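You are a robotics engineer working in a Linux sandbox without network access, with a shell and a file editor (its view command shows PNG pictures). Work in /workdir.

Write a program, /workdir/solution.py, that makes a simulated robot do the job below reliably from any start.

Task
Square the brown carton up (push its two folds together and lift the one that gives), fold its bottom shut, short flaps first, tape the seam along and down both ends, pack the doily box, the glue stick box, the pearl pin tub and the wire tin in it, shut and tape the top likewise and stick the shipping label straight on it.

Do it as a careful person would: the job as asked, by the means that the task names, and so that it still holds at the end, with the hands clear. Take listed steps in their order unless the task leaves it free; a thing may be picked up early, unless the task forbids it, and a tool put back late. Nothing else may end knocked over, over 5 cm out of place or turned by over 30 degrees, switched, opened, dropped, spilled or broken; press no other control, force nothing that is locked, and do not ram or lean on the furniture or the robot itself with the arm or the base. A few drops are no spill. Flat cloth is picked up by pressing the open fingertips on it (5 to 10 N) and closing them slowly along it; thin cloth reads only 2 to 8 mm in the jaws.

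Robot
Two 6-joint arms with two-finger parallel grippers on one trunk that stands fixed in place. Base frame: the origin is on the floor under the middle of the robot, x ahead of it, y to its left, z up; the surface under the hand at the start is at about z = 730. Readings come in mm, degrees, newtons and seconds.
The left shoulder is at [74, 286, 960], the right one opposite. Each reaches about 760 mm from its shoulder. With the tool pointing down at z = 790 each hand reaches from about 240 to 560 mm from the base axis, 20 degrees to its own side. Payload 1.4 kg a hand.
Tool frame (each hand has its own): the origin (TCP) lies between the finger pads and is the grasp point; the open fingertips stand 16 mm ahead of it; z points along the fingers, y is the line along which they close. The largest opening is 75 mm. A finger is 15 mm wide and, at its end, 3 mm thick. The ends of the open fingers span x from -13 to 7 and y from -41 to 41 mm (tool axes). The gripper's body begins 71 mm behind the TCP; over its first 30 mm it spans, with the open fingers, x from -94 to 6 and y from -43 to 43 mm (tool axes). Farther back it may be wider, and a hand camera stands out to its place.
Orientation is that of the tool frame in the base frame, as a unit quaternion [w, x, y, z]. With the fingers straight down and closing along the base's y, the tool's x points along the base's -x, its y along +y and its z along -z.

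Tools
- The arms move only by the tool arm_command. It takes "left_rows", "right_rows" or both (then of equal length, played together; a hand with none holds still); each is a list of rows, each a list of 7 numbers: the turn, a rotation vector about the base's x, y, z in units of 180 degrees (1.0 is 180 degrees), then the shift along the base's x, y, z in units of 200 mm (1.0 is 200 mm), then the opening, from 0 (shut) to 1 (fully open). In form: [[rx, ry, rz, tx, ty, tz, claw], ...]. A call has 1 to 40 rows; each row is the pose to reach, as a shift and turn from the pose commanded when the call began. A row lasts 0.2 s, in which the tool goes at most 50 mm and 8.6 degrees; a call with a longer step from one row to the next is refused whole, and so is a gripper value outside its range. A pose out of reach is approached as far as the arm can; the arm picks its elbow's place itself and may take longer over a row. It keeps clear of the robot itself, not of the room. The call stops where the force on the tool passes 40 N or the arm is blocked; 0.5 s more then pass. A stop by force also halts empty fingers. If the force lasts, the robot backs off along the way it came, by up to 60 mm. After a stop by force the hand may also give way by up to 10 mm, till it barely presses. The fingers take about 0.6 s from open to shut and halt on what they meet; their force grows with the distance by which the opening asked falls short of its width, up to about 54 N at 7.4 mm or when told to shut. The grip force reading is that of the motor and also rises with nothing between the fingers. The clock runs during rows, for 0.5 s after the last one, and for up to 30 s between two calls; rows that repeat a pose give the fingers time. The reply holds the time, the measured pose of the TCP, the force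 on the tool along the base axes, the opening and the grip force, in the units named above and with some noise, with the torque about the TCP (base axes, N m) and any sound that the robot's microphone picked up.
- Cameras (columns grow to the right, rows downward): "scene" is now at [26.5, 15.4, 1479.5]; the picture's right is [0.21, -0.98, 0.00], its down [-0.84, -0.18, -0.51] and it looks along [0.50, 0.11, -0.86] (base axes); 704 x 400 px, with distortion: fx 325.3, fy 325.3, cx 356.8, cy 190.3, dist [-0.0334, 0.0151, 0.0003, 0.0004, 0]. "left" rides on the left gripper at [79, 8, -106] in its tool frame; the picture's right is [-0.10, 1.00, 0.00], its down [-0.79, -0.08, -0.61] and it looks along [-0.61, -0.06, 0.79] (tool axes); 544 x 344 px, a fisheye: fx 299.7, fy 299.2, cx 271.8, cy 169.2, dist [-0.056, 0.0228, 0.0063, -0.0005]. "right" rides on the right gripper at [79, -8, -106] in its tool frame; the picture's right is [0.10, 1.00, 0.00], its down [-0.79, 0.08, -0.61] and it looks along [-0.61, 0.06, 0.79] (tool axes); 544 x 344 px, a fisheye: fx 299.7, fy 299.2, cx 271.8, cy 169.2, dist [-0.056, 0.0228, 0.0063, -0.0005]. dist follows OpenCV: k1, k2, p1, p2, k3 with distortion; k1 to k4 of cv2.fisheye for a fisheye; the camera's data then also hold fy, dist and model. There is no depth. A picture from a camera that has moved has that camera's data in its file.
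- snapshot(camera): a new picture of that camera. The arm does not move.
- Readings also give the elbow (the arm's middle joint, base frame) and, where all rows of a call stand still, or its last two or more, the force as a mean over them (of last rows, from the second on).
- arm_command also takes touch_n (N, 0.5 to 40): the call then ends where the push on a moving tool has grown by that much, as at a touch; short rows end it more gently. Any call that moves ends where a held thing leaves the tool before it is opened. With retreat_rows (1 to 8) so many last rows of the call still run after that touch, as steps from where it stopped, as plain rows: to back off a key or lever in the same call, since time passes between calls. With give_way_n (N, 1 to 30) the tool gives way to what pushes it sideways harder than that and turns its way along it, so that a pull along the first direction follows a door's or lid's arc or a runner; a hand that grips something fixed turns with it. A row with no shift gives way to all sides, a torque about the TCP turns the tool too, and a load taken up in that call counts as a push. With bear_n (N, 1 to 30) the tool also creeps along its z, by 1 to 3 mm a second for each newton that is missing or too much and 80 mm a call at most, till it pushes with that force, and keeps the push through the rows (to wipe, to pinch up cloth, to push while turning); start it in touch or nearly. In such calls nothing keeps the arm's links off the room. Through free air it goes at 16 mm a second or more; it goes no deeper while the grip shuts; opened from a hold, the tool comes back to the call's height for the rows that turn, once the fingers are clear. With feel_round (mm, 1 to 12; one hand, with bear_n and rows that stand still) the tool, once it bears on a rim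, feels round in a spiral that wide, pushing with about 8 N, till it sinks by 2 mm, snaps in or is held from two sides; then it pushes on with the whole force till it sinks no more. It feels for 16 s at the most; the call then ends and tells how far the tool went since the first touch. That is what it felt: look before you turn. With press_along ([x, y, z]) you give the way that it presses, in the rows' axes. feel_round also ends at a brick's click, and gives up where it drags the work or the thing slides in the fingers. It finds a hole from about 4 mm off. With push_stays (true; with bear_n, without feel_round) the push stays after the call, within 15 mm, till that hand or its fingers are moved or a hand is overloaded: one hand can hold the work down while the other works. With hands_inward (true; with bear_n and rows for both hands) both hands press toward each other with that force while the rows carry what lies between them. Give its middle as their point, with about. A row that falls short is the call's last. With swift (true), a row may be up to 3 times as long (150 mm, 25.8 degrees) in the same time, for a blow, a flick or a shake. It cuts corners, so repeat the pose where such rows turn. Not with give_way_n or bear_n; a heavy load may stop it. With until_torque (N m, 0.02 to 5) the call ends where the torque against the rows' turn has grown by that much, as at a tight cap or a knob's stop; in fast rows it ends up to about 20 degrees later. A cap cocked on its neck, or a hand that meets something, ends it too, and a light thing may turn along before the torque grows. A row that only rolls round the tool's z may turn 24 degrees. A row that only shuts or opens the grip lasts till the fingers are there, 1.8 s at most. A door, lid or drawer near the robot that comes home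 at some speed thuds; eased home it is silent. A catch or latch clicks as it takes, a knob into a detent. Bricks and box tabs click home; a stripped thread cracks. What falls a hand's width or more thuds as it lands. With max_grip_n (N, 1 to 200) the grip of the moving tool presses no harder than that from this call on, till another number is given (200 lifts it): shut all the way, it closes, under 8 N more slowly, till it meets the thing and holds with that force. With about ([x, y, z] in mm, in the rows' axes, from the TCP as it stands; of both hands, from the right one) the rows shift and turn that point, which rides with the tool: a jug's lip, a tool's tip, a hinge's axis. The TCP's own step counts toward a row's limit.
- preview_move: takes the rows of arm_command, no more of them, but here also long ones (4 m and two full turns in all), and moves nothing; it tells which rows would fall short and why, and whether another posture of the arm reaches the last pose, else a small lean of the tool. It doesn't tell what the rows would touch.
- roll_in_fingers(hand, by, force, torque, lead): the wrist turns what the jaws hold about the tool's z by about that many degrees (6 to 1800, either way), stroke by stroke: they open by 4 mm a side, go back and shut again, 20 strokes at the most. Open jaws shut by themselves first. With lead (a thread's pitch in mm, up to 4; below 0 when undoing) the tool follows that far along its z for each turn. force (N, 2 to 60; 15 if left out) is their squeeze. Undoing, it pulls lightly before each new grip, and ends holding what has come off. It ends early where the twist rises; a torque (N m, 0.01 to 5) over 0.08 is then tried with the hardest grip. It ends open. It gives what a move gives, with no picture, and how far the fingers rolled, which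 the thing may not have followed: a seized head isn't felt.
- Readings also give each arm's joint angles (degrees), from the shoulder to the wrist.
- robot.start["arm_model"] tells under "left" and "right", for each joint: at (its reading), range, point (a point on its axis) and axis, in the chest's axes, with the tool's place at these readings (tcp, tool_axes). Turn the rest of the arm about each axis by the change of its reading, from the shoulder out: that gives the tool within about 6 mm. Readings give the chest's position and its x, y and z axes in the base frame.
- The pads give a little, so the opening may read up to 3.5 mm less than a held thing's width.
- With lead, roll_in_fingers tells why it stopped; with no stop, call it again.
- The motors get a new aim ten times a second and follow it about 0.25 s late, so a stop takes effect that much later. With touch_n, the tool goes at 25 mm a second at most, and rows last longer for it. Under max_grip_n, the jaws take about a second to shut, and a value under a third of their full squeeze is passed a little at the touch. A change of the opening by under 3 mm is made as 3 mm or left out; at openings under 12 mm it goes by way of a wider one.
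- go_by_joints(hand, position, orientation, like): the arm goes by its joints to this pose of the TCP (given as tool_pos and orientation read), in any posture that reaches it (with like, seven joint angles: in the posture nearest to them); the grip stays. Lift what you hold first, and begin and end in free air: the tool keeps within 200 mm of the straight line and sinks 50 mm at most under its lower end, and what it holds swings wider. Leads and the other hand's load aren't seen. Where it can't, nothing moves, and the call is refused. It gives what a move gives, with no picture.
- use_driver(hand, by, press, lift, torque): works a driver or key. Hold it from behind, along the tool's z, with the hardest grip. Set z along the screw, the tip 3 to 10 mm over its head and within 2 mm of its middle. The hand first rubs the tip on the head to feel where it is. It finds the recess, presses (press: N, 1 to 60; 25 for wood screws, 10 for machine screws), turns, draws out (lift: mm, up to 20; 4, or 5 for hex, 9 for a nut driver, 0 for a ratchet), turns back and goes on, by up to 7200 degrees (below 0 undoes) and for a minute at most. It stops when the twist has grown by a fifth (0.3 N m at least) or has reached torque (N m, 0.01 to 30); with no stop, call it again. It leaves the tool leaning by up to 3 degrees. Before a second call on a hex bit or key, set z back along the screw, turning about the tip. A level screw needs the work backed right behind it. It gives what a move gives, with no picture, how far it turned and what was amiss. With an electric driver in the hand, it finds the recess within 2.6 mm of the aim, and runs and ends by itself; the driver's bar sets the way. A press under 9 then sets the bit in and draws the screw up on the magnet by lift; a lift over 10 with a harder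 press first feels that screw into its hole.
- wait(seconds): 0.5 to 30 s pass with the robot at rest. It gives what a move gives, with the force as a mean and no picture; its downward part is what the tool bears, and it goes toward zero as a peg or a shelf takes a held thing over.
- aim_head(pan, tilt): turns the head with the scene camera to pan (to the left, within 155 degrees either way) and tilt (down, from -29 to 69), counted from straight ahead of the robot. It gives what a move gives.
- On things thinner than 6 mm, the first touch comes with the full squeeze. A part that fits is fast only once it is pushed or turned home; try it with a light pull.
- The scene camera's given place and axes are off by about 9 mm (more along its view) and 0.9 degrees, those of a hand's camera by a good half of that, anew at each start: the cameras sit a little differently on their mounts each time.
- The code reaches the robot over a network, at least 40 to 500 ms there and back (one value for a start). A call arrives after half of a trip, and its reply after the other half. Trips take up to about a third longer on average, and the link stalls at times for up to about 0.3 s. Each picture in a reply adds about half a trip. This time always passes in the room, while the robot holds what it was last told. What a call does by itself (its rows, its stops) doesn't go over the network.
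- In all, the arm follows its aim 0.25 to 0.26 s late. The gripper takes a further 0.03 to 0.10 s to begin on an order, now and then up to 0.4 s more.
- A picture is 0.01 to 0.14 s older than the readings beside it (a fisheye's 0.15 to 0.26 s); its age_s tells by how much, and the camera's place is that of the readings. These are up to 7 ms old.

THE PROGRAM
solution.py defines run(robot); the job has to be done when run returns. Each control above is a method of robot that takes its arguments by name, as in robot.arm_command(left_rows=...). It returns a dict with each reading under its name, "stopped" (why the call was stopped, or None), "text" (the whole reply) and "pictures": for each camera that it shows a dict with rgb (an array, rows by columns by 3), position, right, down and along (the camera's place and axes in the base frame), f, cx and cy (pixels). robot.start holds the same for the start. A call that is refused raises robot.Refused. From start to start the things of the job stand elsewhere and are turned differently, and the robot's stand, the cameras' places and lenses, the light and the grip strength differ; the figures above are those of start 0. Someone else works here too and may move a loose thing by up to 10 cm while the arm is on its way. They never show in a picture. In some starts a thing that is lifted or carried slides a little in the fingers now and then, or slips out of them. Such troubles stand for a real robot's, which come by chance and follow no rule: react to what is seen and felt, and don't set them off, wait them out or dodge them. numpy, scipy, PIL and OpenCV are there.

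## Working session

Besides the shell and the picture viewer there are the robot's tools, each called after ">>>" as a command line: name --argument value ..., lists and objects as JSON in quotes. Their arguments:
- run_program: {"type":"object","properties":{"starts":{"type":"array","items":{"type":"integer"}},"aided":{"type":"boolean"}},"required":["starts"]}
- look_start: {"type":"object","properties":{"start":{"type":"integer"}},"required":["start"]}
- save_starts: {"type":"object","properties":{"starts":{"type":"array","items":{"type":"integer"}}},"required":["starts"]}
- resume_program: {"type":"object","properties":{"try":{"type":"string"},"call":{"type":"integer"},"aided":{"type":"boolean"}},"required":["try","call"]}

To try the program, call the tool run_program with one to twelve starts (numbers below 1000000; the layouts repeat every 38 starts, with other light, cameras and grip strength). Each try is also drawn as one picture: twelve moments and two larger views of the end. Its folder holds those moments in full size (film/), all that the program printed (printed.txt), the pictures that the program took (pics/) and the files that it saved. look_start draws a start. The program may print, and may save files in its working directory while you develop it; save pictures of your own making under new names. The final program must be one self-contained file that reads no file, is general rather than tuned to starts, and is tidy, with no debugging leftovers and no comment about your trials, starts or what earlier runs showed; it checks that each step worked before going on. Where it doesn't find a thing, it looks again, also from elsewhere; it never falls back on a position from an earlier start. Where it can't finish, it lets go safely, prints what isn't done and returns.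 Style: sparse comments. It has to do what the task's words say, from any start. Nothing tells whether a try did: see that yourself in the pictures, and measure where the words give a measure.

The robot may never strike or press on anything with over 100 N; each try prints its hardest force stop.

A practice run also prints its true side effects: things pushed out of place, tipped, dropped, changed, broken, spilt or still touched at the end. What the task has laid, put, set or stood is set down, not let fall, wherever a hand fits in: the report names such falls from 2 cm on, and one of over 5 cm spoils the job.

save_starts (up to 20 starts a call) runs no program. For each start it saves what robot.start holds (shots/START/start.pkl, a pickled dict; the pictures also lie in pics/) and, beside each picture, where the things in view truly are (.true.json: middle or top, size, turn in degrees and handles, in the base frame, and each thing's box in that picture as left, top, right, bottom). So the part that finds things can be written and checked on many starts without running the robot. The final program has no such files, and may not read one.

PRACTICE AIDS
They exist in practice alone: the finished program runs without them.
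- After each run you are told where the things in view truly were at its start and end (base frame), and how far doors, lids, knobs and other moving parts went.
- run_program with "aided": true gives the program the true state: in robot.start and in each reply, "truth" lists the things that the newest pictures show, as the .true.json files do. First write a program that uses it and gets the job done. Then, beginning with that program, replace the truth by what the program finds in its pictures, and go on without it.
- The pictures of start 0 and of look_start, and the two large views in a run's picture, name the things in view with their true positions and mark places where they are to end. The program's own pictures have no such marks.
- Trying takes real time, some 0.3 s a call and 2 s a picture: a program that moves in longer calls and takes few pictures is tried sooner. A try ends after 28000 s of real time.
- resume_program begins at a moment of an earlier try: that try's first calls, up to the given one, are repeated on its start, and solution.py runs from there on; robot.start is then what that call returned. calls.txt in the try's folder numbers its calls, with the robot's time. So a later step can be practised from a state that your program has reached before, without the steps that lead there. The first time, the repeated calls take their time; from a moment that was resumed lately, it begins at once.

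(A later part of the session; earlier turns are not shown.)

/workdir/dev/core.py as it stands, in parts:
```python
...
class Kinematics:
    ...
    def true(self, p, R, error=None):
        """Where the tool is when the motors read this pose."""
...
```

```bash
cd /workdir/dev; cat tape.py pack.py
```

```text
from job import *

# In the gun's frame, whose origin is its middle at the handle's height.
ROLLER, ROLL, GUN_CENTRE = vec(140.5, -49.5, 0), vec(36.5, 10, 0), vec(20, -5, 0)
FRONT_GRIP, BACK_GRIP = (vec(-60, -17, 1), down(0, 25)), (vec(-50, -17, 2), down(180, -20))
HANDLE, GUN_WEIGHT = 29.0, 4.3


def gun_grip(gun, grip):
    """The right hand's pose on the gun, which lies at this place."""
    T = turn(Z, gun[1])
    return gun[0] + Z * HANDLE + T @ grip[0], T @ grip[1]


def seam_lane(level):
    return block(0, 0, 190, 20, level + 2, level + 2)


def tape_share(view, c, yaw, lane):
    right, _, area = view.inside('tape', c + lane @ turn(Z, yaw).T)
    return right / area


class Taper(Hands):
    hold = None  # the tool's pose in the gun's frame while the gun is in the hand

    def parking(self):
        """A place near the gun's own where the wrist can take it from either end."""
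        eyes, kin = self.eyes, self.rig.kin['right']
        c, yaw = eyes.places[GUN]
        avoid = np.vstack([turning_zone(), eyes.blocks(GUN, CARTON, FLAT, *SIZE)])
        items = [footprint(prisms(name, *eyes.places[name])) for name in SIZE]
        inside = room_in(eyes.extent)
        spots = []
        for way in (64, 72, 56):
            for x in range(-80, 161, 20):
                for y in range(-120, 61, 20):
                    roll = c + turn(Z, yaw) @ ROLL + vec(x, y, 0)
                    park = roll - turn(Z, way) @ ROLL, way
                    body = prisms(GUN, *park)
                    if inside[cells(roll)] > 48 and gaps(footprint(body), avoid).min() > 14:
                        spots.append((math.hypot(x, y) + abs(way - 64) * 2 + 70 * sum(gaps(p, body).min() < 18 for p in items), park))
        for _, park in sorted(spots, key=lambda s: s[0]):
            poses = [(p + Z * up, R) for p, R in (gun_grip(park, FRONT_GRIP), gun_grip(park, BACK_GRIP)) for up in (0, 80, 150)]
            if min(kin.margin(*pose) for pose in poses) > 7:
                return park
        raise Stuck('there is no room to turn the tape gun round')

    def take_gun(self, grip):
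        rig, eyes = self.rig, self.eyes
        p, R = gun_grip(eyes.places[GUN], grip)
        rig.follow({'right': [(*rig.eased('right', p + Z * 150, R, 6), 70), (p + Z * 55, R)]}, step=45, spin=8)
        c, yaw = gun = eyes.confirm('right', GUN)
        p, R = gun_grip(gun, grip)
        rig.move('right', p + rig.lag('right') * [1, 1, 0], R, 55, step=5, touch_n=15)
        if rig.pose('right')[0][2] > p[2] + 8:
            raise Upset("the hand met something over the gun's handle")
        p, R = rig.pose('right')
        rig.grip('right', 0)
        if not 12 < rig.opening('right') < 30:
            raise Upset("the gun's handle isn't in the fingers")
        p, R = rig.pose('right')
        T = turn(Z, bearing(R[:, 1]) - bearing(grip[1][:, 1]))
        at = T.T @ (p - c - Z * HANDLE)
        self.hold = vec(at[0], grip[0][1], at[2]), T.T @ R
        rig.kin['right'].load = GUN_WEIGHT, self.hold[1].T @ (GUN_CENTRE - self.hold[0])
        rig.move('right', p + Z * 70, R, step=15, carrying=True)

    def lay_gun(self, gun):
        rig = self.rig
        p, R = gun_grip(gun, self.hold)
        rig.move('right', p + Z * 70, R, carrying=True)
        rig.move('right', p + Z * 22, step=15, carrying=True)
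        p = p + rig.lag('right') * [1, 1, 0]
        rig.move('right', p, step=5, touch_n=15)
        self.let_go()
        self.eyes.places[GUN] = gun

    def let_go(self):
        rig = self.rig
        self.hold = None
        rig.kin['right'].load = 0.0, 0 * Z
        rig.move('right', *rig.pose('right'))
        rig.grip('right', 55)
        rig.rise('right', 90, step=20)

    def tape(self, c, yaw, level):
        """Runs the gun up the right wall, along the seam and down the left wall, while the left hand holds the carton."""
        rig = self.rig
        u, v = axes(yaw)
        top = c + Z * (level + BOARD / 2)
        end = LENGTH / 2 + BOARD + 13

        def gun(along, up, tilt, force=0 * Z):
            x = -tilted(Z, -u, tilt)
            G = np.column_stack([x, cross(-v, x), -v])
            at = top + u * along + Z * up
            return self.press('right', at + G @ (self.hold[0] - ROLLER), G @ self.hold[1], force, at)

        def across(up, force=0 * Z):
            R, tip = down(yaw, 42), top - u * 65 + Z * up
            return *self.press('left', tip - R[:, 2] * 16 - R[:, 0] * 7, R, force, tip), 56

        def beside(up, force=0 * Z):
            R, tip = down(yaw, 32, -40), top - u * 55 + v * 58 + Z * up
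            return *self.press('left', tip - R[:, 2] * 16, R, force, tip), 0

        def draw(holder, *way):
            rig.follow({'right': [gun(*w) for w in way],
                        'left': [holder(rest, -Z * 14 - 0.8 * u * np.dot(w[3], u)) for w in way]}, step=7, carrying=True)

        rig.shift('right', Z * 70, carrying=True)
        rig.follow({'left': [across(130)]}, step=40)
        self.eyes.expect(lambda *at: upright(*at, level, SPRUNG), c, yaw, 90)
        rig.follow({'left': [across(60)]}, step=40)
        rig.follow({'left': [across(up, -Z * f) for up, f in ((35, 2), (15, 10), (9, 14))]}, step=8)
        rest = 9 + self.bear('left', 20)
        rig.follow({'right': [gun(end + 70, 60, -5), gun(end + 35, -55, -10)]}, carrying=True)
        draw(across, (end + 12, -55, -10, 0 * Z), (end, -55, -10, -u * 6))
        draw(across, (end, -15, -10, -u * 6), (end, -5, -8, -u * 2), (end - 2, 8, -3, 0 * Z), (end - 10, 18, 3, 0 * Z), (end - 24, 18, 8, 0 * Z))
        draw(across, (end - 26, 13, 10, -Z * 6), (15, 13, 10, -Z * 6))
        p, R = across(50)[:2]
        rig.follow({'left': [across(0), across(25), (p - u * 30 + v * 30, R), beside(45)]}, step=14)
        rig.follow({'left': [beside(12), beside(7, -Z * 14)]}, step=8)
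        rest = 7 + self.bear('left', 16)
        draw(beside, (-50, 13, 22, -Z * 6), (-85, 13, 32, -Z * 6))
        draw(beside, (-96, 13, 38, -Z * 2), (-end, 12, 45, 0 * Z), (-end - 8, -2, 51, 0 * Z), (-end - 6, -14, 54, 0 * Z))
        draw(beside, (-end, -14, 54, u * 5))
        draw(beside, (-end, -55, 54, u * 5))
        # Tilting the gun back brings its blade onto the tape.
        for tilt in (48, 42, 36, 30):
            draw(beside, (-end, -55, tilt, u * 4))
        draw(beside, (-end - 25, -55, 30, 0 * Z))
        rig.follow({'left': [beside(0), beside(40), rig.eased('left', beside(70)[0] + v * 70 - u * 20, beside(70)[1]), HOME['left']]})
        rig.follow({'right': [gun(-end - 25, 40, 20), gun(0, 70, 10), gun(200, 70, 0)]}, carrying=True)

    def taped(self, c, yaw, level):
        """The shares of the seam and of the lanes down the left and the right wall that show tape."""
        rig, eyes = self.rig, self.eyes
        T = turn(Z, yaw)
        end = LENGTH / 2 + BOARD
        shares = [tape_share(eyes.look(), c, yaw, seam_lane(level))]
        for h in HANDS:
            rig.follow({h: [(c + T @ vec(SIDE[h] * (end + 85), -10 - 20 * SIDE[h], level + 35), down(yaw + 45 + 55 * SIDE[h], 15), 75)]}, step=45, spin=8)
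            shares.append(tape_share(eyes.view(h), c, yaw, block(SIDE[h] * end, 0, 0, 20, level - 40, level - 6)))
            self.home(h)
        return shares
from tape import *

HAND_FOR = {DOILIES: 'left', GLUE: 'left', TUB: 'right', TIN: 'right'}
# In the carton: the middle along and across, the height of the bed, and the hand's pitch and roll.
BED = {GLUE: (-22, 37, FLOOR, -3, 18), DOILIES: (-30, -20, FLOOR, -3, -8),
       TIN: (-62, -16, FLOOR + 32, -4, -3), TUB: (-4, -16, FLOOR + 32, -2, -3)}
OFF_CENTRE = {GLUE: 17, DOILIES: 25, TUB: 0, TIN: 0}
GRIP_HEIGHT = {GLUE: 23, DOILIES: 30, TUB: 29, TIN: 24}
UPRIGHT, ANY_PITCH = (-3, 2, 7), (-25, -15, -3, *range(5, 51, 5), 53, 56, 58)


def wide(name):
    return min(75, SIZE[name][1] + 22)


class Packer(Hands):
    held = None  # the item in a hand: its name, and its middle and axes in the tool's frame

    def grasps(self, name, c, yaw, pitches):
        """The hand's poses for taking an item at this place, the best first."""
        kin = self.rig.kin[HAND_FOR[name]]
        blocks = self.eyes.blocks(name)
        ahead = bearing(c - kin.base)
        found = []
        for way, pitch in product(ahead + np.arange(-90, 91, 15) if name in ROUND else (yaw, yaw + 180), pitches):
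            R = down(way, pitch)
            for short in (2, 7, 12, 16) if pitch > 15 else (-OFF_CENTRE[name],):
                p = c - heading(way) * short + Z * max(GRIP_HEIGHT[name], pitch - 31)
                margin = kin.margin(p, R)
                if margin > 5 and kin.margin(p + Z * 45, R) > 2:
                    room = min(clearance(p + Z * up, R, wide(name), blocks) for up in (0, 45))
                    if room > 3:
                        found.append((min(margin, 18) + 2 * min(room, 14) - abs(pitch + 3) / 2 - abs(wrap(way - ahead)) / 30
                                      - 2.5 * max(0, short - 2), p, R))
                    break
        return [g[1:] for g in sorted(found, key=lambda g: -g[0])]

    def take(self, name, p, R):
        rig, h = self.rig, HAND_FOR[name]
        c, yaw = self.eyes.places[name]
        high = Z * max(170, self.eyes.blocks(POSTER)[:, 6].max() + 20)
        rig.follow({h: [(*rig.eased(h, p + high, R), 75), rig.eased(h, p + Z * 90, R, 6), (p + Z * 45, R)]}, step=40, spin=8)
        seen, turned = self.eyes.confirm(h, name, np.interp(-R[2, 2], (0.6, 0.9), (0.3, 0.75)))
        T = turn(Z, 0 if name in ROUND else turned - yaw)
        p, R = seen + T @ (p - c), T @ R
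        aim = p + rig.lag(h) * [1, 1, 0]
        if not rig.follow({h: [(aim + Z * 35, R, wide(name)), (aim, R)]}, step=5, touch_n=12):
            rig.settle(h, p, step=4, touch_n=12)
        if rig.pose(h)[0][2] > p[2] + 7:
            raise Upset(f'the hand met something over the {name}')
        rig.grip(h, 0, 18)
        if not -8 < rig.opening(h) - SIZE[name][1] < 4:
            raise Upset(f"the {name} isn't in the fingers")
        p, R = rig.pose(h)
        self.eyes.places[name] = seen, bearing(R[:, 1]) - 90
        self.held = name, R.T @ (seen + Z * SIZE[name][2] / 2 - p) * [1, 0, 1], R.T @ turn(Z, self.eyes.places[name][1])
        rig.move(h, p + Z * 25, R, step=12, carrying=True)

    def holding(self, c, yaw):
        """The hand's pose with the held item standing at this place."""
        name, middle, frame_in_hand = self.held
        R = turn(Z, yaw) @ frame_in_hand.T
        return c + Z * SIZE[name][2] / 2 - R @ middle, R

    def headroom(self, goal):
        """The least height at which the held item gets to a pose of the hand, or None."""
        name, middle, frame_in_hand = self.held
        h = HAND_FOR[name]
        blocks = self.eyes.blocks(name)
        base = block(0, 0, *SIZE[name][:2], *[-SIZE[name][2] / 2] * 2) @ frame_in_hand.T + middle
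        start = self.rig.aim[h][0] - Z * 25, self.rig.aim[h][1]
        for up in (25, 50, 75, 95):
            way = [(p + Z * up, R) for p, R in (blend(start, goal, t) for t in np.linspace(0, 1, 9))]
            if all(self.rig.kin[h].margin(p, R) > 1 and clearance(p, R, SIZE[name][1], blocks) > 3
                   and gaps(p + base @ R.T, blocks).min() > 6 for p, R in way):
                return up
        return None

    def spot(self, room):
        """A place for the held item, where room gives the free width of the table: (c, yaw, height on the way)."""
        name = self.held[0]
        kin, blocks = self.rig.kin[HAND_FOR[name]], self.eyes.blocks(name)
        here, spots = self.eyes.places[name][0], []
        for c in GRID[::4, ::4][room[::4, ::4] > SIZE[name][1] / 2 + 10]:
            reach = np.linalg.norm((c - kin.base)[:2])
            for aside in (0, -30, 30, -60, 60) if 230 < reach < 660 else ():
                yaw = bearing(c - kin.base) + aside
                free = room[cells(footprint(prisms(name, c, yaw), 30))].min()
                if free > 8:
                    spots.append((np.linalg.norm(c - here) / 5 + 2 * max(0, reach - 500) + 2 * max(0, 290 - c[0])
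                                  + 2 * max(0, 32 - free) + abs(aside) / 4, c, yaw))
        usable = []
        for _, c, yaw in sorted(spots, key=lambda s: s[0])[:400]:
            p, R = self.holding(c, yaw)
            if kin.margin(p, R) > 6 and clearance(p, R, wide(name), blocks) > 5 and (up := self.headroom((p, R))):
                usable.append((c, yaw, up))
                if self.grasps(name, c, yaw, UPRIGHT):
                    return usable[-1]
                if len(usable) > 8:
                    break
        return usable[0] if usable else None

    def set_down(self, c, yaw, up):
        rig, name = self.rig, self.held[0]
        h = HAND_FOR[name]
        p, R = self.holding(c, yaw)
        rig.follow({h: [(rig.aim[h][0] + Z * (up - 25), rig.aim[h][1]), (p + Z * up, R), (p + Z * 15, R)]}, step=25, carrying=True)
        rig.move(h, p - Z * 3, step=4, touch_n=6)
        rig.grip(h, wide(name))
        self.held = None
        self.eyes.places[name] = c, yaw
        rig.rise(h, 120)

    def relocate(self, name, avoid):
        """Moves an item to bare table outside these prisms, and if it can, to where it can be taken from straight above."""
        eyes = self.eyes
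        eyes.survey([name])
        c, yaw = eyes.places[name]
        own = gaps(GRID, prisms(name, c, yaw)) < 32
        room = room_in((eyes.bare | own & eyes.extent) & (gaps(GRID, np.vstack([avoid, eyes.blocks(name)])) > 10))
        ways = self.grasps(name, c, yaw, ANY_PITCH)
        if not ways:
            raise Stuck(f"the {name} can't be reached")
        self.take(name, *ways[0])
        spot = self.spot(room)
        self.set_down(*spot or (*eyes.places[name], 25))
        self.home(HAND_FOR[name])
        if not spot:
            raise Upset(f'there is no room for the {name}')

    def stow(self, c, yaw, check):
        """Lowers the held item into the open carton."""
        rig = self.rig
        name, middle, frame_in_hand = self.held
        h = HAND_FOR[name]
        u, v = axes(yaw)
        along, across, bed, pitch, roll = BED[name]
        R = turn(u, roll) @ down(yaw, pitch)
        low = np.abs((R @ frame_in_hand)[2]) @ vec(*SIZE[name]) / 2
        p = c + u * along + v * across + Z * (bed + low) - R @ middle

        def over(height):
            aside = v * across * np.interp(height, (0, 20, 130), (0, -0.1, -0.9))
            lean = turn(u, roll * np.interp(height, (35, 130), (1, 0)))
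            return rig.eased(h, p + Z * height + aside, lean @ down(yaw, pitch * np.interp(height, (45, 100), (1, 0))), 6)

        top = 190 - bed
        rig.follow({h: [rig.eased(h, rig.aim[h][0] * [1, 1, 0] + Z * (p[2] + top + 10), rig.aim[h][1]), over(top)]}, carrying=True)
        check()
        rig.follow({h: [over(height) for height in (150, 130, 100, 70, 45)]}, step=14, carrying=True)
        p = p + rig.lag(h) * [0.7, 0.7, 0]
        rig.follow({h: [over(height) for height in (25, 12, -4)]}, step=5, touch_n=8)
        if rig.pose(h)[0][2] > p[2] + 14:
            rig.follow({h: [over(height) for height in (45, 70, 100, 130, top)]}, step=20, carrying=True)
            raise Upset(f'the {name} caught on something in the carton')
        rig.grip(h, SIZE[name][1] + 8)
        self.held = None
        rig.follow({h: [over(height) for height in (20, 45, 70, 100, 130, top)]}, step=20)

    def packed(self, name, c, yaw):
        """Whether the hand's camera shows the item in the carton."""
        rig, h = self.rig, HAND_FOR[name]
        rig.move(h, *rig.eased(h, c + Z * 215 - heading(yaw) * 40, down(yaw), 6), 75, step=40)
        view = self.eyes.view(h)
        inside = c + block(0, 0, LENGTH, WIDTH, FLOOR, SHORT_HEIGHT) @ turn(Z, yaw).T
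        colour, pts = PARTS[name][0]
        return view.inside(colour, inside)[0] > 0.15 * view.inside(colour, c + pts)[2]


class Labeller(Hands):
    def pinch(self, centre, way, pitch):
        """The left hand's pose, jaws above each other, on the near end of a label that points this way."""
        u, v = axes(way)
        R = down(way + 40, pitch) @ turn(Z, 90)
        return centre - u * 44 - v * 15 - R[:, 2] * 13, R

    def take_label(self):
        """Returns the hand's pitch, and its pose in the label's frame."""
        rig, eyes = self.rig, self.eyes
        c, yaw = eyes.places[LABEL]
        pitch = max(range(64, 50, -3), key=lambda pitch: min(rig.kin['left'].margin(*self.pinch(c + Z * 75, yaw + 90, pitch)), 8))
        p, R = self.pinch(c + Z * 75, yaw + 90, pitch)
        ahead = heading(yaw + 130)
        rig.follow({'left': [(*rig.eased('left', p - ahead * 70 + Z * 90, R), 50), (p - ahead * 50 + Z * 20, R)]}, step=40, spin=8)
        c, yaw = eyes.confirm('left', LABEL, 0.4)
        p, R = self.pinch(c + Z * 75, yaw + 90, pitch)
        rig.move('left', p - ahead * 25 + Z * 5, R, 26, step=8)
        rig.move('left', p + rig.lag('left'), step=5, touch_n=10)
        rig.grip('left', 0)
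        u, T = heading(yaw + 90), turn(Z, yaw + 90)
        p, R = rig.pose('left')
        hold = T.T @ (p - c - Z * 75) * [1, 1, 0] + Z * 13 * math.cos(math.radians(pitch)), T.T @ R
        rig.follow({'left': [(p + Z * up - u * back, R) for up, back in ((8, 20), (28, 60), (110, 70))]}, step=8)
        return hold

    def lay_label(self, c, yaw, hold):
        """Lays the held label on the carton's top, far end first, and pins it with the right hand."""
        rig = self.rig
        u, v = axes(yaw)
        T = turn(Z, yaw)
        middle = c - v * 22 + Z * (LOW + BOARD / 2)
        p, R = middle + T @ hold[0] + Z * 7 - u * 10 - v * 4, T @ hold[1]
        upright_hand = down(yaw + 90, 12, 12)

        def finger(along, across, up, force=0):
            tip = middle + u * along + v * across + Z * up
            return *self.press('right', tip - upright_hand[:, 2] * 16, upright_hand, -Z * force, tip), 0

        rig.follow({'left': [rig.eased('left', p + Z * 125 + u * 20, R, 6), (p + Z * 80 + u * 20, R)]}, step=25)
        rig.follow({'left': [(p + Z * up + u * ahead, R) for up, ahead in ((60, 14), (40, 8), (20, 2), (2, 0))]}, step=8)
        rig.follow({'right': [finger(60, -20, 110), finger(28, 0, 25)]}, step=40)
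        rig.move('right', *finger(28, 0, 4, 5), step=6)
        self.bear('right', 8)
        back = -heading(yaw + 40)
        rig.follow({'left': [(p + Z * 5, R, 12)] * 2})
        rig.follow({'left': [(p + back * away + Z * up, R) for away, up in ((15, 6), (40, 8), (70, 50))]}, step=6)

        def holder(up, force=0):
            R, tip = down(yaw, 32, -40), middle - u * 80 + v * 75 + Z * up
            return *self.press('left', tip - R[:, 2] * 16, R, -Z * force, tip), 0

        rig.follow({'left': [(p + back * 60 + v * 90 + Z * 90, R), holder(70), holder(15)]})
        rig.move('left', *holder(6, 12), step=6)
        self.bear('left', 12)
        level = np.dot(rig.pose('right')[0] + upright_hand[:, 2] * 16 - middle, Z)
        path = []
        for across in (0, -15, 15, -30, 30):
            for along in (52, -52):
                path += [finger(0, across, level + 8), finger(0, across, level, 5), finger(along, across, level, 5),
                         finger(along, across, level + 8)]
        rig.follow({'right': [finger(28, 0, level + 8), *path, finger(0, 0, 50)]}, step=14)
        rig.follow({'left': [holder(40)]})

    def label_seen(self, c, yaw):
        """The label on the carton's top: its turn against the carton and the share of it that is seen."""
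        view = self.eyes.look()

        def model(x):
            return [('paper', c + (block(0, 0, 114, 76, 0, 0) @ turn(Z, x[2]).T + vec(*x[:2], LOW + 3)) @ turn(Z, yaw).T)]

        x = view.match(model, [(0, -22, 0)], (8, 8, 5))
        right, _, area = view.cover(model(x))
        return x[2], right / area
```

```bash
cd /workdir/dev; cat main.py dbg.py see.py
```

```text
from pack import *


class Job(Folder, Taper, Packer, Labeller):
    def __init__(self, rig):
        super().__init__(rig, Eyes(rig))
        self.carton = None  # its place and skew when last seen
        self.gun_home = self.gun_park = None

    def attempt(self, step, *args, times=4):
        """Runs a step again, from a fresh look, as often as it is upset."""
        for _ in range(times):
            try:
                return step(*args)
            except Upset as upset:
                reason = str(upset)
                self.withdraw()
        raise Stuck(reason)

    def withdraw(self):
        """Puts down what is held, frees the fingers and brings both hands home."""
        rig = self.rig
        for _ in range(3):
            try:
                if self.held and rig.opening(HAND_FOR[self.held[0]]) > 20:
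                    h, (c, way) = HAND_FOR[self.held[0]], self.eyes.places[self.held[0]]
                    p, R = self.holding(c, way)
                    rig.follow({h: [rig.eased(h, p + Z * max(25, rig.aim[h][0][2] - p[2]), R), (p + Z * 25, R)]})
                    self.set_down(c, way, 25)
                self.held = None
                if self.hold and rig.opening('right') > 10:
                    rig.rise('right', 80)
                    self.park_gun()
                self.hold, rig.kin['right'].load = None, (0.0, 0 * Z)
                rig.follow({h: [(*rig.pose(h), min(75, rig.opening(h) + 12))] * 2 for h in HANDS}, max_grip_n=200)
                rig.follow({h: [(rig.aim[h][0] + Z * 30 - rig.aim[h][1][:, 2] * 25, rig.aim[h][1])] if rig.aim[h][0][2] < 990
                            else [rig.aim[h]] for h in HANDS}, step=12)
                return self.home()
            except Upset:
                continue

    def fitted(self, shape, view, loose=()):
        """A shape of the carton fitted to the picture, near its last place or else wherever there is card."""
        eyes = self.eyes
        found = eyes.carton(shape, [self.carton], loose, view)
        if found[4] < 0.6:
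            c, yaw, skew = self.carton
            middle = corners(shape(*self.carton, *[loose][:len(loose) > 0])).mean(0)
            blobs = [at for at, _ in view.blobs('card', middle[2] - TABLE, 1500) if eyes.on_table(at)]
            guesses = [(c + (at - middle) * [1, 1, 0], yaw + more, skew) for at in blobs for more in (-30, 0, 30)]
            found = eyes.carton(shape, [self.carton, *guesses], loose, view)
        return found

    def see(self, shape, loose=()):
        """Looks whether the carton has this shape, and keeps its place if so."""
        found = self.fitted(shape, self.eyes.look(), loose)
        if found[4] < 0.45:
            return None
        self.carton = found[:3]
        return found

    def standing(self, level, flaps, goal=None):
        """Where the upright carton is; it is brought to the goal first if it stands far from that."""
        for _ in range(3):
            found = self.see(lambda c, yaw, skew, flaps: upright(c, yaw, skew, level, flaps), flaps)
            if not found:
                raise Stuck("the carton doesn't stand as it should")
            c, yaw, skew = self.carton
            self.eyes.places[CARTON] = c, yaw
            if goal is None or (apart((c, yaw), (goal, YAW)) < (vec(15, 6) if goal is FINISH else vec(26, 9))).all():
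                return found
            self.slide(c, yaw, goal, level - 40, lambda: self.eyes.expect(lambda *at: upright(*at, level, flaps), c, yaw, skew))
            self.carton = goal, YAW, skew
            self.home()
        raise Upset("the carton can't be brought to its place")

    def make_way(self, zone, later):
        """Moves the items that lie in the zone to places outside it and outside those that are needed later."""
        view = self.eyes.look()
        for name in SIZE:
            self.eyes.note(view, name)
        for name in sorted(SIZE, key=lambda name: abs(self.eyes.places[name][0][1]), reverse=True):
            if gaps(footprint(prisms(name, *self.eyes.places[name])), zone).min() < 10:
                self.relocate(name, np.vstack([zone, later]))

    def get_ready(self):
        eyes = self.eyes
        self.home()
        eyes.survey([FLAT])
        eyes.calibrate()
        eyes.survey([FLAT, GUN, LABEL, *SIZE])
        self.gun_home = eyes.places[GUN]
        self.carton = *eyes.places[FLAT], 2.0

    def squaring_place(self):
        """Near the usual one, with room for the hands beside what must stay where it is."""
        fixed = footprint(self.eyes.blocks(FLAT, *SIZE))
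        spots = [(SQUARING[0] + vec(x, y, 0), SQUARING[1] + more) for x in (0, -12, 12) for y in range(0, 121, 10) for more in (0, -6, 6)]
        return max(spots, key=lambda at: 4 * min(gaps(fixed, squaring_zone(*at, 58)).min(), 14) - np.dot(apart(at, SQUARING), (0.3, 1)))

    def square(self):
        eyes = self.eyes
        for _ in range(5):
            if not self.see(lying):
                raise Stuck("the carton doesn't lie as it should")
            c, yaw, skew = self.carton
            eyes.places[FLAT] = c, yaw
            if skew > 55:
                return
            goal = self.squaring_place()
            if (apart((c, yaw), goal) < vec(16, 6)).all():
                self.square_up(c, yaw)
                self.carton = c, yaw, 80.0
            else:
                way = [prisms(FLAT, c + (goal[0] - c) * t, yaw + (goal[1] - yaw) * t) for t in (0.25, 0.5, 0.75)]
                self.make_way(np.vstack([*way, squaring_zone(*goal, 35), prisms(CARTON, BENCH, YAW)]), turning_zone())
                self.slide_flat(c, yaw, *goal)
                self.carton = *goal, 2.0
            self.home()
        raise Stuck("the carton can't be squared up")

    def stand(self):
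        self.eyes.places.pop(FLAT, None)
        if self.see(lying):
            c, yaw, skew = self.carton
            self.stand_up(c, yaw, TALL, BENCH, lambda: self.eyes.expect(lying, c, yaw, skew))
            self.home()
        self.carton = BENCH, YAW, 85.0
        self.standing(TALL, OPEN)

    def shut_flaps(self, level, goal):
        self.shut(*self.standing(level, OPEN, goal)[:3], level)
        self.home()
        self.carton = *self.carton[:2], 90.0
        self.standing(level, SPRUNG)

    def turn_gun(self):
        """The gun is used with the hand the other way round, which the wrist only reaches once it is turned."""
        self.eyes.survey([GUN])
        self.gun_park = self.parking()
        self.make_way(np.vstack([prisms(GUN, *self.gun_park), turning_zone()]), prisms(GUN, *self.eyes.places[GUN]))
        self.take_gun(FRONT_GRIP)
        self.lay_gun(self.gun_park)
        self.home()

    def park_gun(self):
        p, R = gun_grip(self.gun_park, self.hold)
        self.rig.move('right', *self.rig.eased('right', p + Z * 200, R, 6), carrying=True)
        self.lay_gun(self.gun_park)

    def tape_seam(self, level, goal):
        c, yaw = self.standing(level, SPRUNG, goal)[:2]
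        self.eyes.find(GUN)
        self.take_gun(BACK_GRIP)
        self.tape(c, yaw, level)
        self.home('left')
        self.park_gun()
        self.home()
        self.taped(*self.standing(level, SHUT)[:2], level)

    def turn_over(self):
        eyes = self.eyes

        def on_end(*at):
            return upright(*at, TALL, SHUT)

        for _ in range(10):
            view = eyes.look()
            (c, yaw, skew, _, agreement), shape = max(((self.fitted(shape, view), shape) for shape in (on_end, tipped)),
                                                      key=lambda fit: fit[0][4])
            if agreement < 0.45:
                raise Stuck("the carton doesn't stand as it should")
            self.carton = c, yaw, skew
            if shape is on_end and tape_share(view, c, yaw, seam_lane(TALL)) < 0.5:
                return
            check = partial(eyes.expect, shape, c, yaw, skew)
            due, height = (BENCH, 105) if shape is on_end else (HALFWAY, 73)
            if (apart((c, yaw), (due, YAW)) > vec(26, 9)).any():
                self.slide(c, yaw, due, height, check)
            elif shape is on_end:
                self.tip(c, yaw, check)
                due = HALFWAY
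            else:
                self.stand_up(c, yaw, LOW, PACKING, check)
                due = PACKING
            self.carton = due, YAW, 90.0
            self.home()
        raise Stuck("the carton can't be turned over")

    def pack(self, name):
        eyes = self.eyes
        c, yaw, skew = self.standing(LOW, OPEN, PACKING)[:3]
        for _ in range(3):
            eyes.survey([name])
            if ways := self.grasps(name, *eyes.places[name], UPRIGHT):
                break
            self.relocate(name, prisms(CARTON, c, yaw))
        else:
            raise Stuck(f"the {name} can't be taken from above")
        self.take(name, *ways[0])
        self.stow(c, yaw, lambda: eyes.expect(lambda *at: upright(*at, LOW, OPEN), c, yaw, skew))
        packed = self.packed(name, c, yaw)
        self.home()
        if not packed:
            raise Upset(f"the {name} isn't in the carton")
        del eyes.places[name]

    def return_gun(self):
        self.eyes.find(GUN)
        self.take_gun(FRONT_GRIP)
        self.lay_gun(self.gun_home)
        self.home()
        if (apart(self.eyes.find(GUN), self.gun_home) > vec(25, 12)).any():
            raise Upset("the tape gun isn't back at its place")

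    def label(self):
        c, yaw = self.standing(LOW, SHUT, FINISH)[:2]
        self.eyes.find(LABEL)
        self.lay_label(c, yaw, self.take_label())
        self.home()
        self.label_seen(*self.standing(LOW, SHUT)[:2])

    def steps(self):
        return [('finding the things', self.get_ready),
                ('squaring the carton up', self.square),
                ('standing the carton up', self.stand),
                ('folding the bottom shut', self.shut_flaps, TALL, BENCH),
                ('getting the tape gun ready', self.turn_gun),
                ('taping the bottom', self.tape_seam, TALL, BENCH),
                ('turning the carton over', self.turn_over),
                *((f'packing the {name}', self.pack, name) for name in BED),
                ('folding the top shut', self.shut_flaps, LOW, FINISH),
                ('taping the top', self.tape_seam, LOW, FINISH),
                ('putting the tape gun back', self.return_gun),
                ('sticking the label on', self.label)]


def run(robot):
    job = Job(Rig(robot))
    steps = job.steps()
    for k, (_, *step) in enumerate(steps):
        try:
            job.attempt(*step)
        except (Stuck, robot.Refused) as reason:
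            job.withdraw()
            print(f'Stopped: {reason}. Not done:', ', '.join(step[0] for step in steps[k:]))
            return
    print('The carton is packed, taped and labelled.')
from main import *
import pickle, os, json, glob, sys, time, traceback, inspect
np.set_printoptions(precision=1, suppress=True, linewidth=200)
TRUTH_NAME={DOILIES:DOILIES,GLUE:GLUE,TUB:TUB,TIN:TIN,GUN:'teal tape gun',LABEL:LABEL,FLAT:'brown carton'}
class Halt(Exception): pass
LOG=[]
def log(*a,show=False):
    line=' '.join(str(x) for x in a); LOG.append(line)
    if show: print(line)
def where():
    f=[x for x in inspect.stack(0) if x.filename.endswith(('job.py','tape.py','pack.py','main.py','eyes.py'))]
    return '<'.join(f'{x.function}:{x.lineno}' for x in f[:2])
class Spy:
    """Wraps the robot: logs each call, keeps truth."""
    def __init__(s, robot):
        s.r=robot; s.start=robot.start; s.Refused=robot.Refused; s.n=0; s.truth={}; s.fresh=set(); s.time=0; s.peak=0
        s._t(robot.start)
    def _t(s,r):
        if r.get('pictures'): s.fresh={t['name'] for t in r.get('truth',[]) or []}
        for t in r.get('truth',[]) or []: s.truth[t['name']]=t
    def __getattr__(s,name):
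        f=getattr(s.r,name)
        def g(**k):
            r=f(**k); s.n+=1; s._t(r); s.time=r.get('time',s.time)
            if r.get('heard'): log(f'  #{s.n} HEARD',r['heard'],where(),show=not set(map(str,np.ravel(r['heard'])))<={'rip','snap'} and 'thud' in str(r['heard']))
            if name not in('snapshot','preview_move','aim_head'):
                hs=[h for h in HANDS if h+'_rows' in k or k.get('hand')==h]
                o={a:b for a,b in k.items() if not a.endswith('_rows') and a not in ('like','position','orientation','hand')}
                line=f'  #{s.n} {where()} {o if o else ""} '
                for h in hs or HANDS:
                    line+=f"{h[0].upper()} {np.array(r[h+'_tool_pos'])} F{np.array(r[h+'_ft_force'])} o{r[h+'_opening']} "
                known=('left_','right_','chest','head','time','text','truth','pictures','stopped','heard')
                ex={a:b for a,b in r.items() if not a.startswith(known) and 'joints allow' not in a}
                bad=any('out of reach' in a or 'leant' in a for a in r) or bool(r['stopped'] and 'as much as was asked' not in r['stopped'])
                log(line, (r['stopped'] or '').replace('; the commanded pose now lies on the row\'s line, as far along as the tool got',' [line]').replace('the force on the tool changed by as much as was asked','touch'), ex or '',show=bad)
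            return r
        return g
def load_cam(path):
    d=json.load(open(path+'.json')); d['rgb']=cv2.imread(path+'.png')[...,::-1]
    return Camera(d,os.path.basename(path).split('_')[1])
def rectify(cam,z,x0,x1,y0,y1,s=2.0,grid=50):
    xs=np.arange(x1,x0,-1/s); ys=np.arange(y1,y0,-1/s)
    P=np.stack([*np.meshgrid(xs,ys,indexing='ij'),np.full((len(xs),len(ys)),z)],-1)
    px=cam.project(P).astype(np.float32)
    im=cv2.remap(np.ascontiguousarray(cam.rgb[...,::-1]),px[...,0],px[...,1],cv2.INTER_CUBIC)
    if grid:
        ov=im.copy()
        for x in np.arange(math.ceil(x0/grid)*grid,x1,grid):
            r=int((x1-x)*s); cv2.line(ov,(0,r),(im.shape[1],r),(255,255,255),1); cv2.putText(im,str(int(x)),(0,r-2),0,0.4,(0,0,255),1); cv2.putText(ov,str(int(x)),(0,r-2),0,0.4,(0,0,255),1)
        for y in np.arange(math.ceil(y0/grid)*grid,y1,grid):
            c=int((y1-y)*s); cv2.line(ov,(c,0),(c,im.shape[0]),(255,255,255),1); cv2.putText(im,str(int(y)),(c+1,10),0,0.4,(0,0,255),1); cv2.putText(ov,str(int(y)),(c+1,10),0,0.4,(0,0,255),1)
        im=cv2.addWeighted(im,0.6,ov,0.4,0)
    return im
def tile(ims,c):
    H=max(i.shape[0] for i in ims); W=max(i.shape[1] for i in ims); rows=(len(ims)+c-1)//c
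    m=np.zeros((rows*H,c*W,3),np.uint8)
    for k,i in enumerate(ims): m[k//c*H:k//c*H+i.shape[0],k%c*W:k%c*W+i.shape[1]]=i
    return m
def carton_state(T):
    o=[]; c=T.get('brown carton')
    if c: o.append(f"c{[round(x) for x in c['centre']]} y{c['yaw']:.0f} t{c['tilt']}")
    for n,t in sorted(T.items()):
        if 'now' in t and abs(t['now'])>1.5 and 'back wall' not in n and 'right wall' not in n: o.append(''.join(w[0] for w in n.split()[2:])+f"={t['now']:.0f}")
    return ' '.join(o)
def true_carton(T):
    """place as the shapes count it"""
    t=T['brown carton']; skew=T.get('brown carton left wall',{}).get('now',2.0); c=vec(*t['centre'][:2],730); z=t['centre'][2]; yaw=t['yaw']
    if z<745 and t['tilt'] is not None and 'brown carton left top flap' in T and 'brown carton right top flap' in T and skew<20:
        yaw=bearing(np.subtract(T['brown carton right top flap']['centre'],T['brown carton left top flap']['centre']))
    if z<745 or z>865: return c,yaw,skew
    if z<800: return c-heading(yaw+180-skew)*71.75,yaw,180-skew
    return c+heading(yaw+skew)*71.75,yaw,skew
def offline_kin(s=2):
    st=pickle.load(open(f'/workdir/shots/{s}/start.pkl','rb'))
    return {h:Kinematics(st['arm_model'][h],np.array(st['chest position'])) for h in HANDS}
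def hand_points(jaws=75):
    g=jaws/2; P=[]
    for s in(-1,1):
        for x,z,t in((7,16,3),(-8,16,3),(-29,-5,10),(-50,-27,16),(-72,-36,19),(-94,-45,23),(-94,-60,23),(7,-60,23),(7,-48,23),(7,-16,13)):
            P+=[(x,s*g,z),(x,s*(g+t),z)]
        P+=[(x,s*43,z) for x in(-94,-44,6) for z in(-60,-82)]
        P+=[(95,s*20,-119),(79,s*20,-103),(79,s*20,-135),(40,0,-117)]
    P+=[(-44+30*math.cos(a),30*math.sin(a),z) for a in np.arange(0,6.2,.785) for z in(-120,-165,-210)]
    return np.array(P,float)
def plate_clear(p,R,jaws=75):
    P=p+hand_points(jaws)@R.T
    return np.maximum(P[:,0]-160,P[:,2]-862).min()
def arm_spheres(kin,p,R,jaws):
    q,P=kin.solve(p,R)
    if q is None: return None
    _,_,ax,_=kin.forward(q); s,el,j4,w=P; d=unit(w-j4); n=ax[1]; a5=np.cross(d,n)
    L=lambda a,b,k: [a+(b-a)*t for t in np.linspace(0,1,k)]
    o=[(c,33.3) for c in L(w+a5*68+d*5.6,w+d*5.6,3)]+[(c,36) for c in L(j4,el,14)]+[(c,40) for c in L(el,s,10)]+[(el+unit(np.cross(j4-el,n))*25,85)]+[(j4+n*s*12+a5*3.6,43.3) for s in(-1,1)]
    o+=[(c,24) for c in L(w,p+R@vec(-44,0,-100),4)]+[(p+R@vec(a,s*40,-69),5) for a in np.linspace(-87,-3,4) for s in(-1,0,1)]
    o+=[(c,6) for s in(-1,1) for c in L(p+R@vec(0,s*(jaws/2+2),8),p+R@vec(-15,s*(jaws/2+12),-45),3)+[p+R@vec(-50,s*(jaws/2+12),-40),p+R@vec(-84,s*(jaws/2+12),-50)]]
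    o+=[(p+R@vec(79,0,-119),16),(p+R@vec(40,0,-117),10),(p+R@vec(-88,0,-100),10)]
    return np.array([a for a,b in o]),np.array([b for a,b in o])
GUN_SPHERES=np.array([(x,-17,0,17) for x in range(-145,-20,20)]+[(36.5+36*math.cos(a),10+36*math.sin(a),z,17) for a in np.arange(0,6.2,.785) for z in(-12,12)]+[(140.5,-49.5,z,13) for z in(-16,16)]+[(105,-30,z,13) for z in(-16,16)])
def arm_gap(K,left,right,hold=None):
    A=arm_spheres(K['left'],*left);B=arm_spheres(K['right'],*right)
    if A is None or B is None: return -99
    if hold is not None:
        B=np.vstack([B[0],right[0]+(GUN_SPHERES[:,:3]-hold[0])@hold[1]@right[1].T]),np.r_[B[1],GUN_SPHERES[:,3]]
    return (np.linalg.norm(A[0][:,None]-B[0],axis=2)-A[1][:,None]-B[1]).min()

VIEWS={}
def watch(spy):
    """Logs what the eyes find beside the truth."""
    def wrap_(cls,name,after):
        f=getattr(cls,name); f=getattr(f,'plain',f)
        def g(s,*a,**k):
            t=time.process_time()
            try: r=f(s,*a,**k)
            except (Upset,Stuck) as e:
                after(s,a,e,time.process_time()-t); raise
            after(s,a,r,time.process_time()-t); return r
        g.plain=f; setattr(cls,name,g)
    def err(name,at):
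        t=spy.truth.get(TRUTH_NAME.get(name))
        if not t: return ''
        c,yaw=(true_carton(spy.truth)[:2] if name==FLAT else (vec(*t['centre']),t['yaw']))
        return f"err {(at[0]-c)[:2]} {0 if name in ROUND else wrap(at[1]-yaw,180):.1f}"+('' if t['name'] in spy.fresh else ' (old)')+(f" TILT {t['tilt']}" if name!=FLAT and (t['tilt'] or 0)>8 and name!=GUN else '')
    TRACE[:]=[lambda *a: log('  ~',*a)]
    play=getattr(Rig.play,'plain',Rig.play)
    def checked(s,tracks,*a,**k):
        at={h:(*s.aim[h],s.jaws[h]) for h in HANDS}; m=99; gap=pl=999; n=len(next(iter(tracks.values())))
        for i in sorted({*range(0,n,2),n-1}):
            for h,t in tracks.items(): at[h]=t[i]; m=min(m,s.kin[h].margin(*t[i][:2])); pl=min(pl,plate_clear(*t[i]))
            if np.linalg.norm(at['left'][0]-at['right'][0])<450: gap=min(gap,arm_gap(s.kin,at['left'],at['right'],spy.job.hold))
        if m<3 or gap<8 or pl<8: log(f'  ? #{spy.n+1} {where()} margin {m:.0f} gap {gap:.0f} plate {pl:.0f}')
        return play(s,tracks,*a,**k)
    checked.plain=play; Rig.play=checked
    def snap(s,a,cam,dt): VIEWS[spy.n]=dict(name=cam.name,p=cam.p,R=cam.R,truth={k:v for k,v in spy.truth.items() if k in spy.fresh},where=where(),hands={h:(*s.pose(h),s.opening(h)) for h in HANDS})
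    wrap_(Rig,'snap',snap)
    wrap_(View,'locate',lambda s,a,r,dt: log(f'@{spy.n} locate {a[0]} worth {r[0]:.2f} {r[1]}',err(a[0],place(r[1])),f'{dt:.1f}s'))
    wrap_(Eyes,'confirm',lambda s,a,r,dt: log(f'@{spy.n} confirm {a[1]}',r if isinstance(r,Exception) else '',err(a[1],s.places[a[1]])))
    def carton_(s,a,r,dt):
        o=''
        if 'brown carton' in spy.truth:
            c,yaw,sk=true_carton(spy.truth); o=f'err {(r[0]-c)[:2]} {wrap(r[1]-yaw,180):.1f} {r[2]-sk:.1f} | '+carton_state(spy.truth)
        log(f'@{spy.n} carton {r[0][:2]} {r[1]:.1f} skew {r[2]:.1f} {r[3]} agree {r[4]:.2f}',o,f'{dt:.1f}s')
    wrap_(Eyes,'carton',carton_)
    wrap_(Eyes,'expect',lambda s,a,r,dt: log(f'@{spy.n} expect',r if isinstance(r,Exception) else r-vec(*a[1][:2],a[2]),carton_state(spy.truth)))
    wrap_(Eyes,'solve',lambda s,a,r,dt: log(f'@{spy.n} solve',r if isinstance(r,Exception) else f'{r[1]:.2f} {r[0]}',f'{dt:.1f}s'))
    for cls,name in ((Taper,'taped'),(Packer,'packed'),(Labeller,'label_seen'),(Taper,'parking'),(Packer,'spot'),(Job,'squaring_place')):
        if hasattr(cls,name): wrap_(cls,name,lambda s,a,r,dt,name=name: log(f'@{spy.n} {name}',np.round(r,2).tolist() if name in('taped','label_seen') and not isinstance(r,Exception) else r,f'{dt:.1f}s',show=name in('taped','label_seen')))
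    for cls in (Upset,Stuck):
        def init(s,*a,cls=cls): Exception.__init__(s,*a); log(f'!! #{spy.n} {cls.__name__}',*[str(x)[:110] for x in a],where(),show=True)
        cls.__init__=init
def state_line(spy):
    T=spy.truth; o=carton_state(T)
    if 'brown carton' in T:
        c,yaw,_=true_carton(T); u,v=axes(yaw)
        for n in (*SIZE,LABEL):
            t=T.get(n)
            if t and np.linalg.norm(t['centre'][:2]-c[:2])<110: d=t['centre']-c; o+=f" | {n.split()[0]} {d@u:.0f},{d@v:.0f},{d[2]:.0f} y{wrap(t['yaw']-yaw,180):.0f} t{t['tilt']}"
    return o
def save(job,spy,name):
    rig=job.rig; keep=rig.robot,rig.state; rig.robot=None; rig.state={k:v for k,v in rig.state.items() if k!='pictures'}
    pickle.dump(dict(job=job,n=spy.n,truth=spy.truth),open(f'ck_{name}.pkl','wb')); rig.robot,rig.state=keep
def begin(robot,ck=None):
    spy=Spy(robot); watch(spy)
    if not ck: spy.job=Job(Rig(spy)); return spy,spy.job
    run,name=ck.split('/')
    d=pickle.load(open(run_dir(run)+f'/ck_{name}.pkl','rb'))
    job=spy.job=d['job']; job.rig.robot=spy; job.rig.heard=''
    if 'left_tool_pos' in robot.start: job.rig.state=robot.start
    spy.n=d['n']; spy.truth={**d['truth'],**spy.truth}
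    return spy,job
def finish():
    open('log.txt','w').write('\n'.join(LOG)+'\n'); pickle.dump(VIEWS,open('views.pkl','wb')); LOG.clear(); VIEWS.clear()
def debug_run(robot,ck=None,last=99,brief=False):
    spy,job=begin(robot,ck); first=int(ck.split('/')[1]) if ck else 0
    try:
        for k,(name,*step) in enumerate(job.steps()):
            if k<first: continue
            save(job,spy,k)
            log(f'== {k} {name} call {spy.n} t{spy.time:.0f} |',state_line(spy),show=not brief)
            if k>last: break
            job.attempt(*step)
        else: log('== done call',spy.n,f't{spy.time:.0f}',state_line(spy),show=True)
    except Stuck: log('STUCK in',k,name,state_line(spy),show=True)
    except Exception: log(traceback.format_exc()[-1500:],show=True)
    finally: finish()
def run_dir(run): return sorted(glob.glob(f'/workdir/runs/{run}_*' if '_' not in run else f'/workdir/runs/{run.replace("_","_start")}'))[-1]
def old_cam(run,n):
    d=run_dir(run); V=pickle.load(open(d+'/views.pkl','rb')); rec=V[n]
    files=sorted((f for f in glob.glob(f"{d}/pics/*.png") if not os.path.basename(f).startswith('000')),key=lambda f:int(os.path.basename(f).split('_')[0]))
    cam=load_cam(files[len(files)-len(V)+list(V).index(n)][:-4]); cam.p,cam.R=rec['p'],rec['R']; assert cam.name==rec['name']
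    return cam,rec
def old_job(run,k=None):
    d=run_dir(run)
    return pickle.load(open(sorted(glob.glob(d+'/ck_*.pkl'),key=os.path.getmtime)[-1] if k is None else f'{d}/ck_{k}.pkl','rb'))['job']
def old_view(run,n):
    """The View of call n of a run, with its calibrated pose and record."""
    cam,rec=old_cam(run,n); tints=old_job(run).eyes.tints
    return View(cam,tints[cam.name] if cam.name in tints else table_tint([cam])),rec

class DryRobot:
    """Follows each command perfectly."""
    Refused=Halt
class DryRig(Rig):
    def __init__(s,start=2,verbose=1):
        s.kin=offline_kin(start); s.aim=dict(HOME); s.jaws={h:75. for h in HANDS}; s.verbose=verbose; s.worst=[99,999,999]; s.state={}; s.robot=None; s.heard=''; s.job=None
    def pose(s,h): return s.aim[h]
    def force(s,h): return Z*0
    def opening(s,h): return s.jaws[h]
    def wait(s,t): pass
    def play(s,tracks,**o):
        m={h:99 for h in tracks}; gap=999; pl=999
        for i in range(len(next(iter(tracks.values())))):
            for h,t in tracks.items():
                s.aim[h],s.jaws[h]=t[i][:2],t[i][2]; m[h]=min(m[h],s.kin[h].margin(*t[i][:2])); pl=min(pl,plate_clear(*t[i]))
            gap=min(gap,arm_gap(s.kin,*[(*s.aim[h],s.jaws[h]) for h in HANDS],s.job.hold))
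        s.worst=[min(s.worst[0],*m.values()),min(s.worst[1],gap),min(s.worst[2],pl)]
        if s.verbose and (s.verbose>1 or min(m.values())<8 or gap<25 or pl<15):
            print('  ',where(),{h[0]:round(v) for h,v in m.items()},'gap',round(gap),'plate',round(pl))
class DryEyes(Eyes):
    def expect(s,*a,**k): pass
    def confirm(s,h,name,trust=0): return s.places[name]
def dry(start=2,verbose=1,press=False):
    rig=DryRig(start,verbose); job=Job(rig); job.eyes=DryEyes(rig); rig.job=job; job.bear=lambda h,f: 0.0
    if not press: job.press=lambda h,p,R,*a: (p,R)
    return job
"""see.py cols scale RUN:n[:x0,y0,x1,y1] ... ; n = call number, or fK for film picture K"""
from dbg import *
ims=[]; c=int(sys.argv[1]); s=float(sys.argv[2])
for spec in sys.argv[3:]:
    run,ns,*box=spec.split(':')
    for n in ns.split(','):
        im=cv2.imread(sorted(glob.glob(run_dir(run)+'/film/*.png'))[int(n[1:])]) if n[0]=='f' else old_cam(run,int(n))[0].rgb[...,::-1]
        if im.shape[1]==544: im=im[::-1,::-1]
        elif box: x0,y0,x1,y1=map(int,box[0].split(',')); im=im[y0:y1,x0:x1]
        k=s if im.shape[1]!=544 else min(s,1.0)
        im=cv2.resize(np.ascontiguousarray(im),None,fx=k,fy=k,interpolation=cv2.INTER_CUBIC)
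        cv2.putText(im,f'{run}:{n}',(3,14),0,0.5,(0,0,255),1); ims.append(im)
m=tile(ims,c); cv2.imwrite('/workdir/tmp/a.png',m); print(m.shape)
```

```bash
cd /workdir/tmp; cat things.py t_reach.py t_poster.py t_poster2.py; ls /workdir/shots/2 /workdir/shots/2/pics; python3 - <<'E'
import json
for t in json.load(open('/workdir/shots/2/pics/000_scene.true.json')) if True else []: print(t)
E
```

```text
import json,glob,numpy as np
def things(s):
    T={}
    for f in sorted(glob.glob(f'/workdir/shots/{s}/pics/*.true.json')):
        for t in json.load(open(f))['things']: T.setdefault(t['name'],t)
    return T
if __name__=='__main__':
  for s in range(38):
    T=things(s); o=f'{s:2d}'
    for n,sh in (('brown carton',0),('pearl pin tub',-300),('wire tin',-300),('doily box',300),('glue stick box',300),('shipping label',300),('teal tape gun',0)):
        t=T.get(n)
        if not t: o+=' |'+' '*(18 if n[0] in 'pw' else 14); continue
        c=t['centre']; o+=f' |{c[0]:4.0f},{c[1]:4.0f}'
        if n[0] not in 'pw': o+=f' {t["yaw"]:4.0f}'
        if sh: o+=f' r{np.hypot(c[0]-60,c[1]-sh):3.0f}'
    print(o)
import sys; sys.path.insert(0,'/workdir/dev')
from dbg import *
rs=[]
for s in range(38):
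    T={}
    for f in glob.glob(f'/workdir/shots/{s}/pics/*.true.json'):
        d=json.load(open(f)); d=d if isinstance(d,list) else d.get('things',d)
        for t in d: T[t['name']]=t
    o=[]
    for n in SIZE:
        if n in T: c=T[n].get('centre') or T[n].get('middle'); o.append(round(math.hypot(c[0]-60,c[1]-(300 if HAND_FOR[n]=='left' else -300))))
        else: o.append(0)
    rs.append(o)
rs=np.array(rs)
for k,n in enumerate(SIZE): print(n,sorted([(r,s) for s,r in enumerate(rs[:,k].tolist())])[::-1][:9])
K=offline_kin(2)['right']; print(K.range)
for pitch in (45,50,54,58,62,66):
    R=down(0,pitch); balls=hand_balls(75); low=((balls[:,:3]@R.T)[:,2]-balls[:,3])
    z=730+max(24,4-low.min())
    o=[]
    for m in (5,2,0.2):
        r=600
        while K.margin(vec(60+r+1,-300,z),R)>m: r+=1
        o.append(r)
    print(pitch,'z',round(z-730),o,'tip ahead',round(16*math.sin(math.radians(pitch))),'tip z',round(z-730-16*math.cos(math.radians(pitch))),K.solve(vec(60+o[0],-300,z),R)[0])
job=old_job('090',9); k=job.rig.kin['right']; print(k.error)
print(pickle.load(open(run_dir('090')+'/views.pkl','rb'))[311]['hands']['right'])
print(job.grasps(TIN,vec(789.7,-325.6,730),0,ANY_PITCH)[:3])
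import sys; sys.path.insert(0,'/workdir/dev'); sys.path.insert(0,'/workdir/tmp')
from dbg import *
from things import things
def start_eyes(s):
    st=pickle.load(open(f'/workdir/shots/{s}/start.pkl','rb')); cam=Camera(st['pictures']['scene'],'scene'); T=things(s)
    view=View(cam,table_tint([cam])); e=DryEyes(None); e.map_table(view)
    w,x=view.locate(FLAT,e.on_table); off=(vec(*T['brown carton']['centre'][:2],0)-vec(*x[:2],0)) if 'brown carton' in T else 0*Z
    if POSTER in e.places: e.places[POSTER]=e.places[POSTER][0]+off,e.places[POSTER][1]
    for n,k in TRUTH_NAME.items():
        if k in T: e.places[n]=vec(*T[k]['centre'][:2],730),T[k]['yaw']
    return e,off,T
if __name__=='__main__':
  for s in range(38):
    e,off,T=start_eyes(s); p=e.places.get(POSTER); o=f'{s:2d} off {off[:2]} '
    if p:
        B=prisms(POSTER,*p); o+=f'poster {p[0][:2]} {p[1]:.0f} gaps '
        for name,c in (('bench',BENCH),('half',HALFWAY),('finish',FINISH)): o+=f'{name} {gaps(footprint(prisms(CARTON,c,YAW)),B).min():.0f} '
        o+=f'flat {gaps(footprint(squaring_zone(*SQUARING,58)),B).min():.0f}'
    o+=f" | label gap {gaps(footprint(prisms(LABEL,*e.places[LABEL])),turning_zone(76)).min():.0f} {gaps(footprint(prisms(LABEL,*e.places[LABEL])),squaring_zone(*SQUARING,76)).min():.0f}" if LABEL in e.places else ''
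    o+=f" gun {gaps(footprint(prisms(GUN,*e.places[GUN])),squaring_zone(*SQUARING,58)).min():.0f}"
    print(o)
import sys; sys.path.insert(0,'/workdir/dev'); sys.path.insert(0,'/workdir/tmp')
from dbg import *
ims=[]
for s in map(int,sys.argv[1:]):
    st=pickle.load(open(f'/workdir/shots/{s}/start.pkl','rb')); cam=Camera(st['pictures']['scene'],'scene')
    view=View(cam,table_tint([cam])); e=DryEyes(None); e.map_table(view)
    im=np.ascontiguousarray(cam.rgb[...,::-1])
    if POSTER in e.places:
        for q in cam.project(footprint(prisms(POSTER,*e.places[POSTER])[:1],25)): cv2.circle(im,tuple(int(a) for a in q),1,(0,0,255),-1)
    cs,_=cv2.findContours(e.extent.astype(np.uint8),cv2.RETR_EXTERNAL,cv2.CHAIN_APPROX_NONE)
    for c in cs:
        for q in cam.project(GRID[c[::3,0,1],c[::3,0,0]]): cv2.circle(im,tuple(int(a) for a in q),1,(0,160,0),-1)
    im=im[:290,110:640].copy(); cv2.putText(im,str(s),(3,18),0,0.7,(0,0,255),2); ims.append(im)
cv2.imwrite('/workdir/tmp/a.png',tile(ims,3))
/workdir/shots/2:
pics
start.pkl

/workdir/shots/2/pics:
000_left.json
000_left.png
000_left.true.json
000_right.json
000_right.png
000_right.true.json
000_scene.json
000_scene.png
000_scene.true.json
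time_s
things
```

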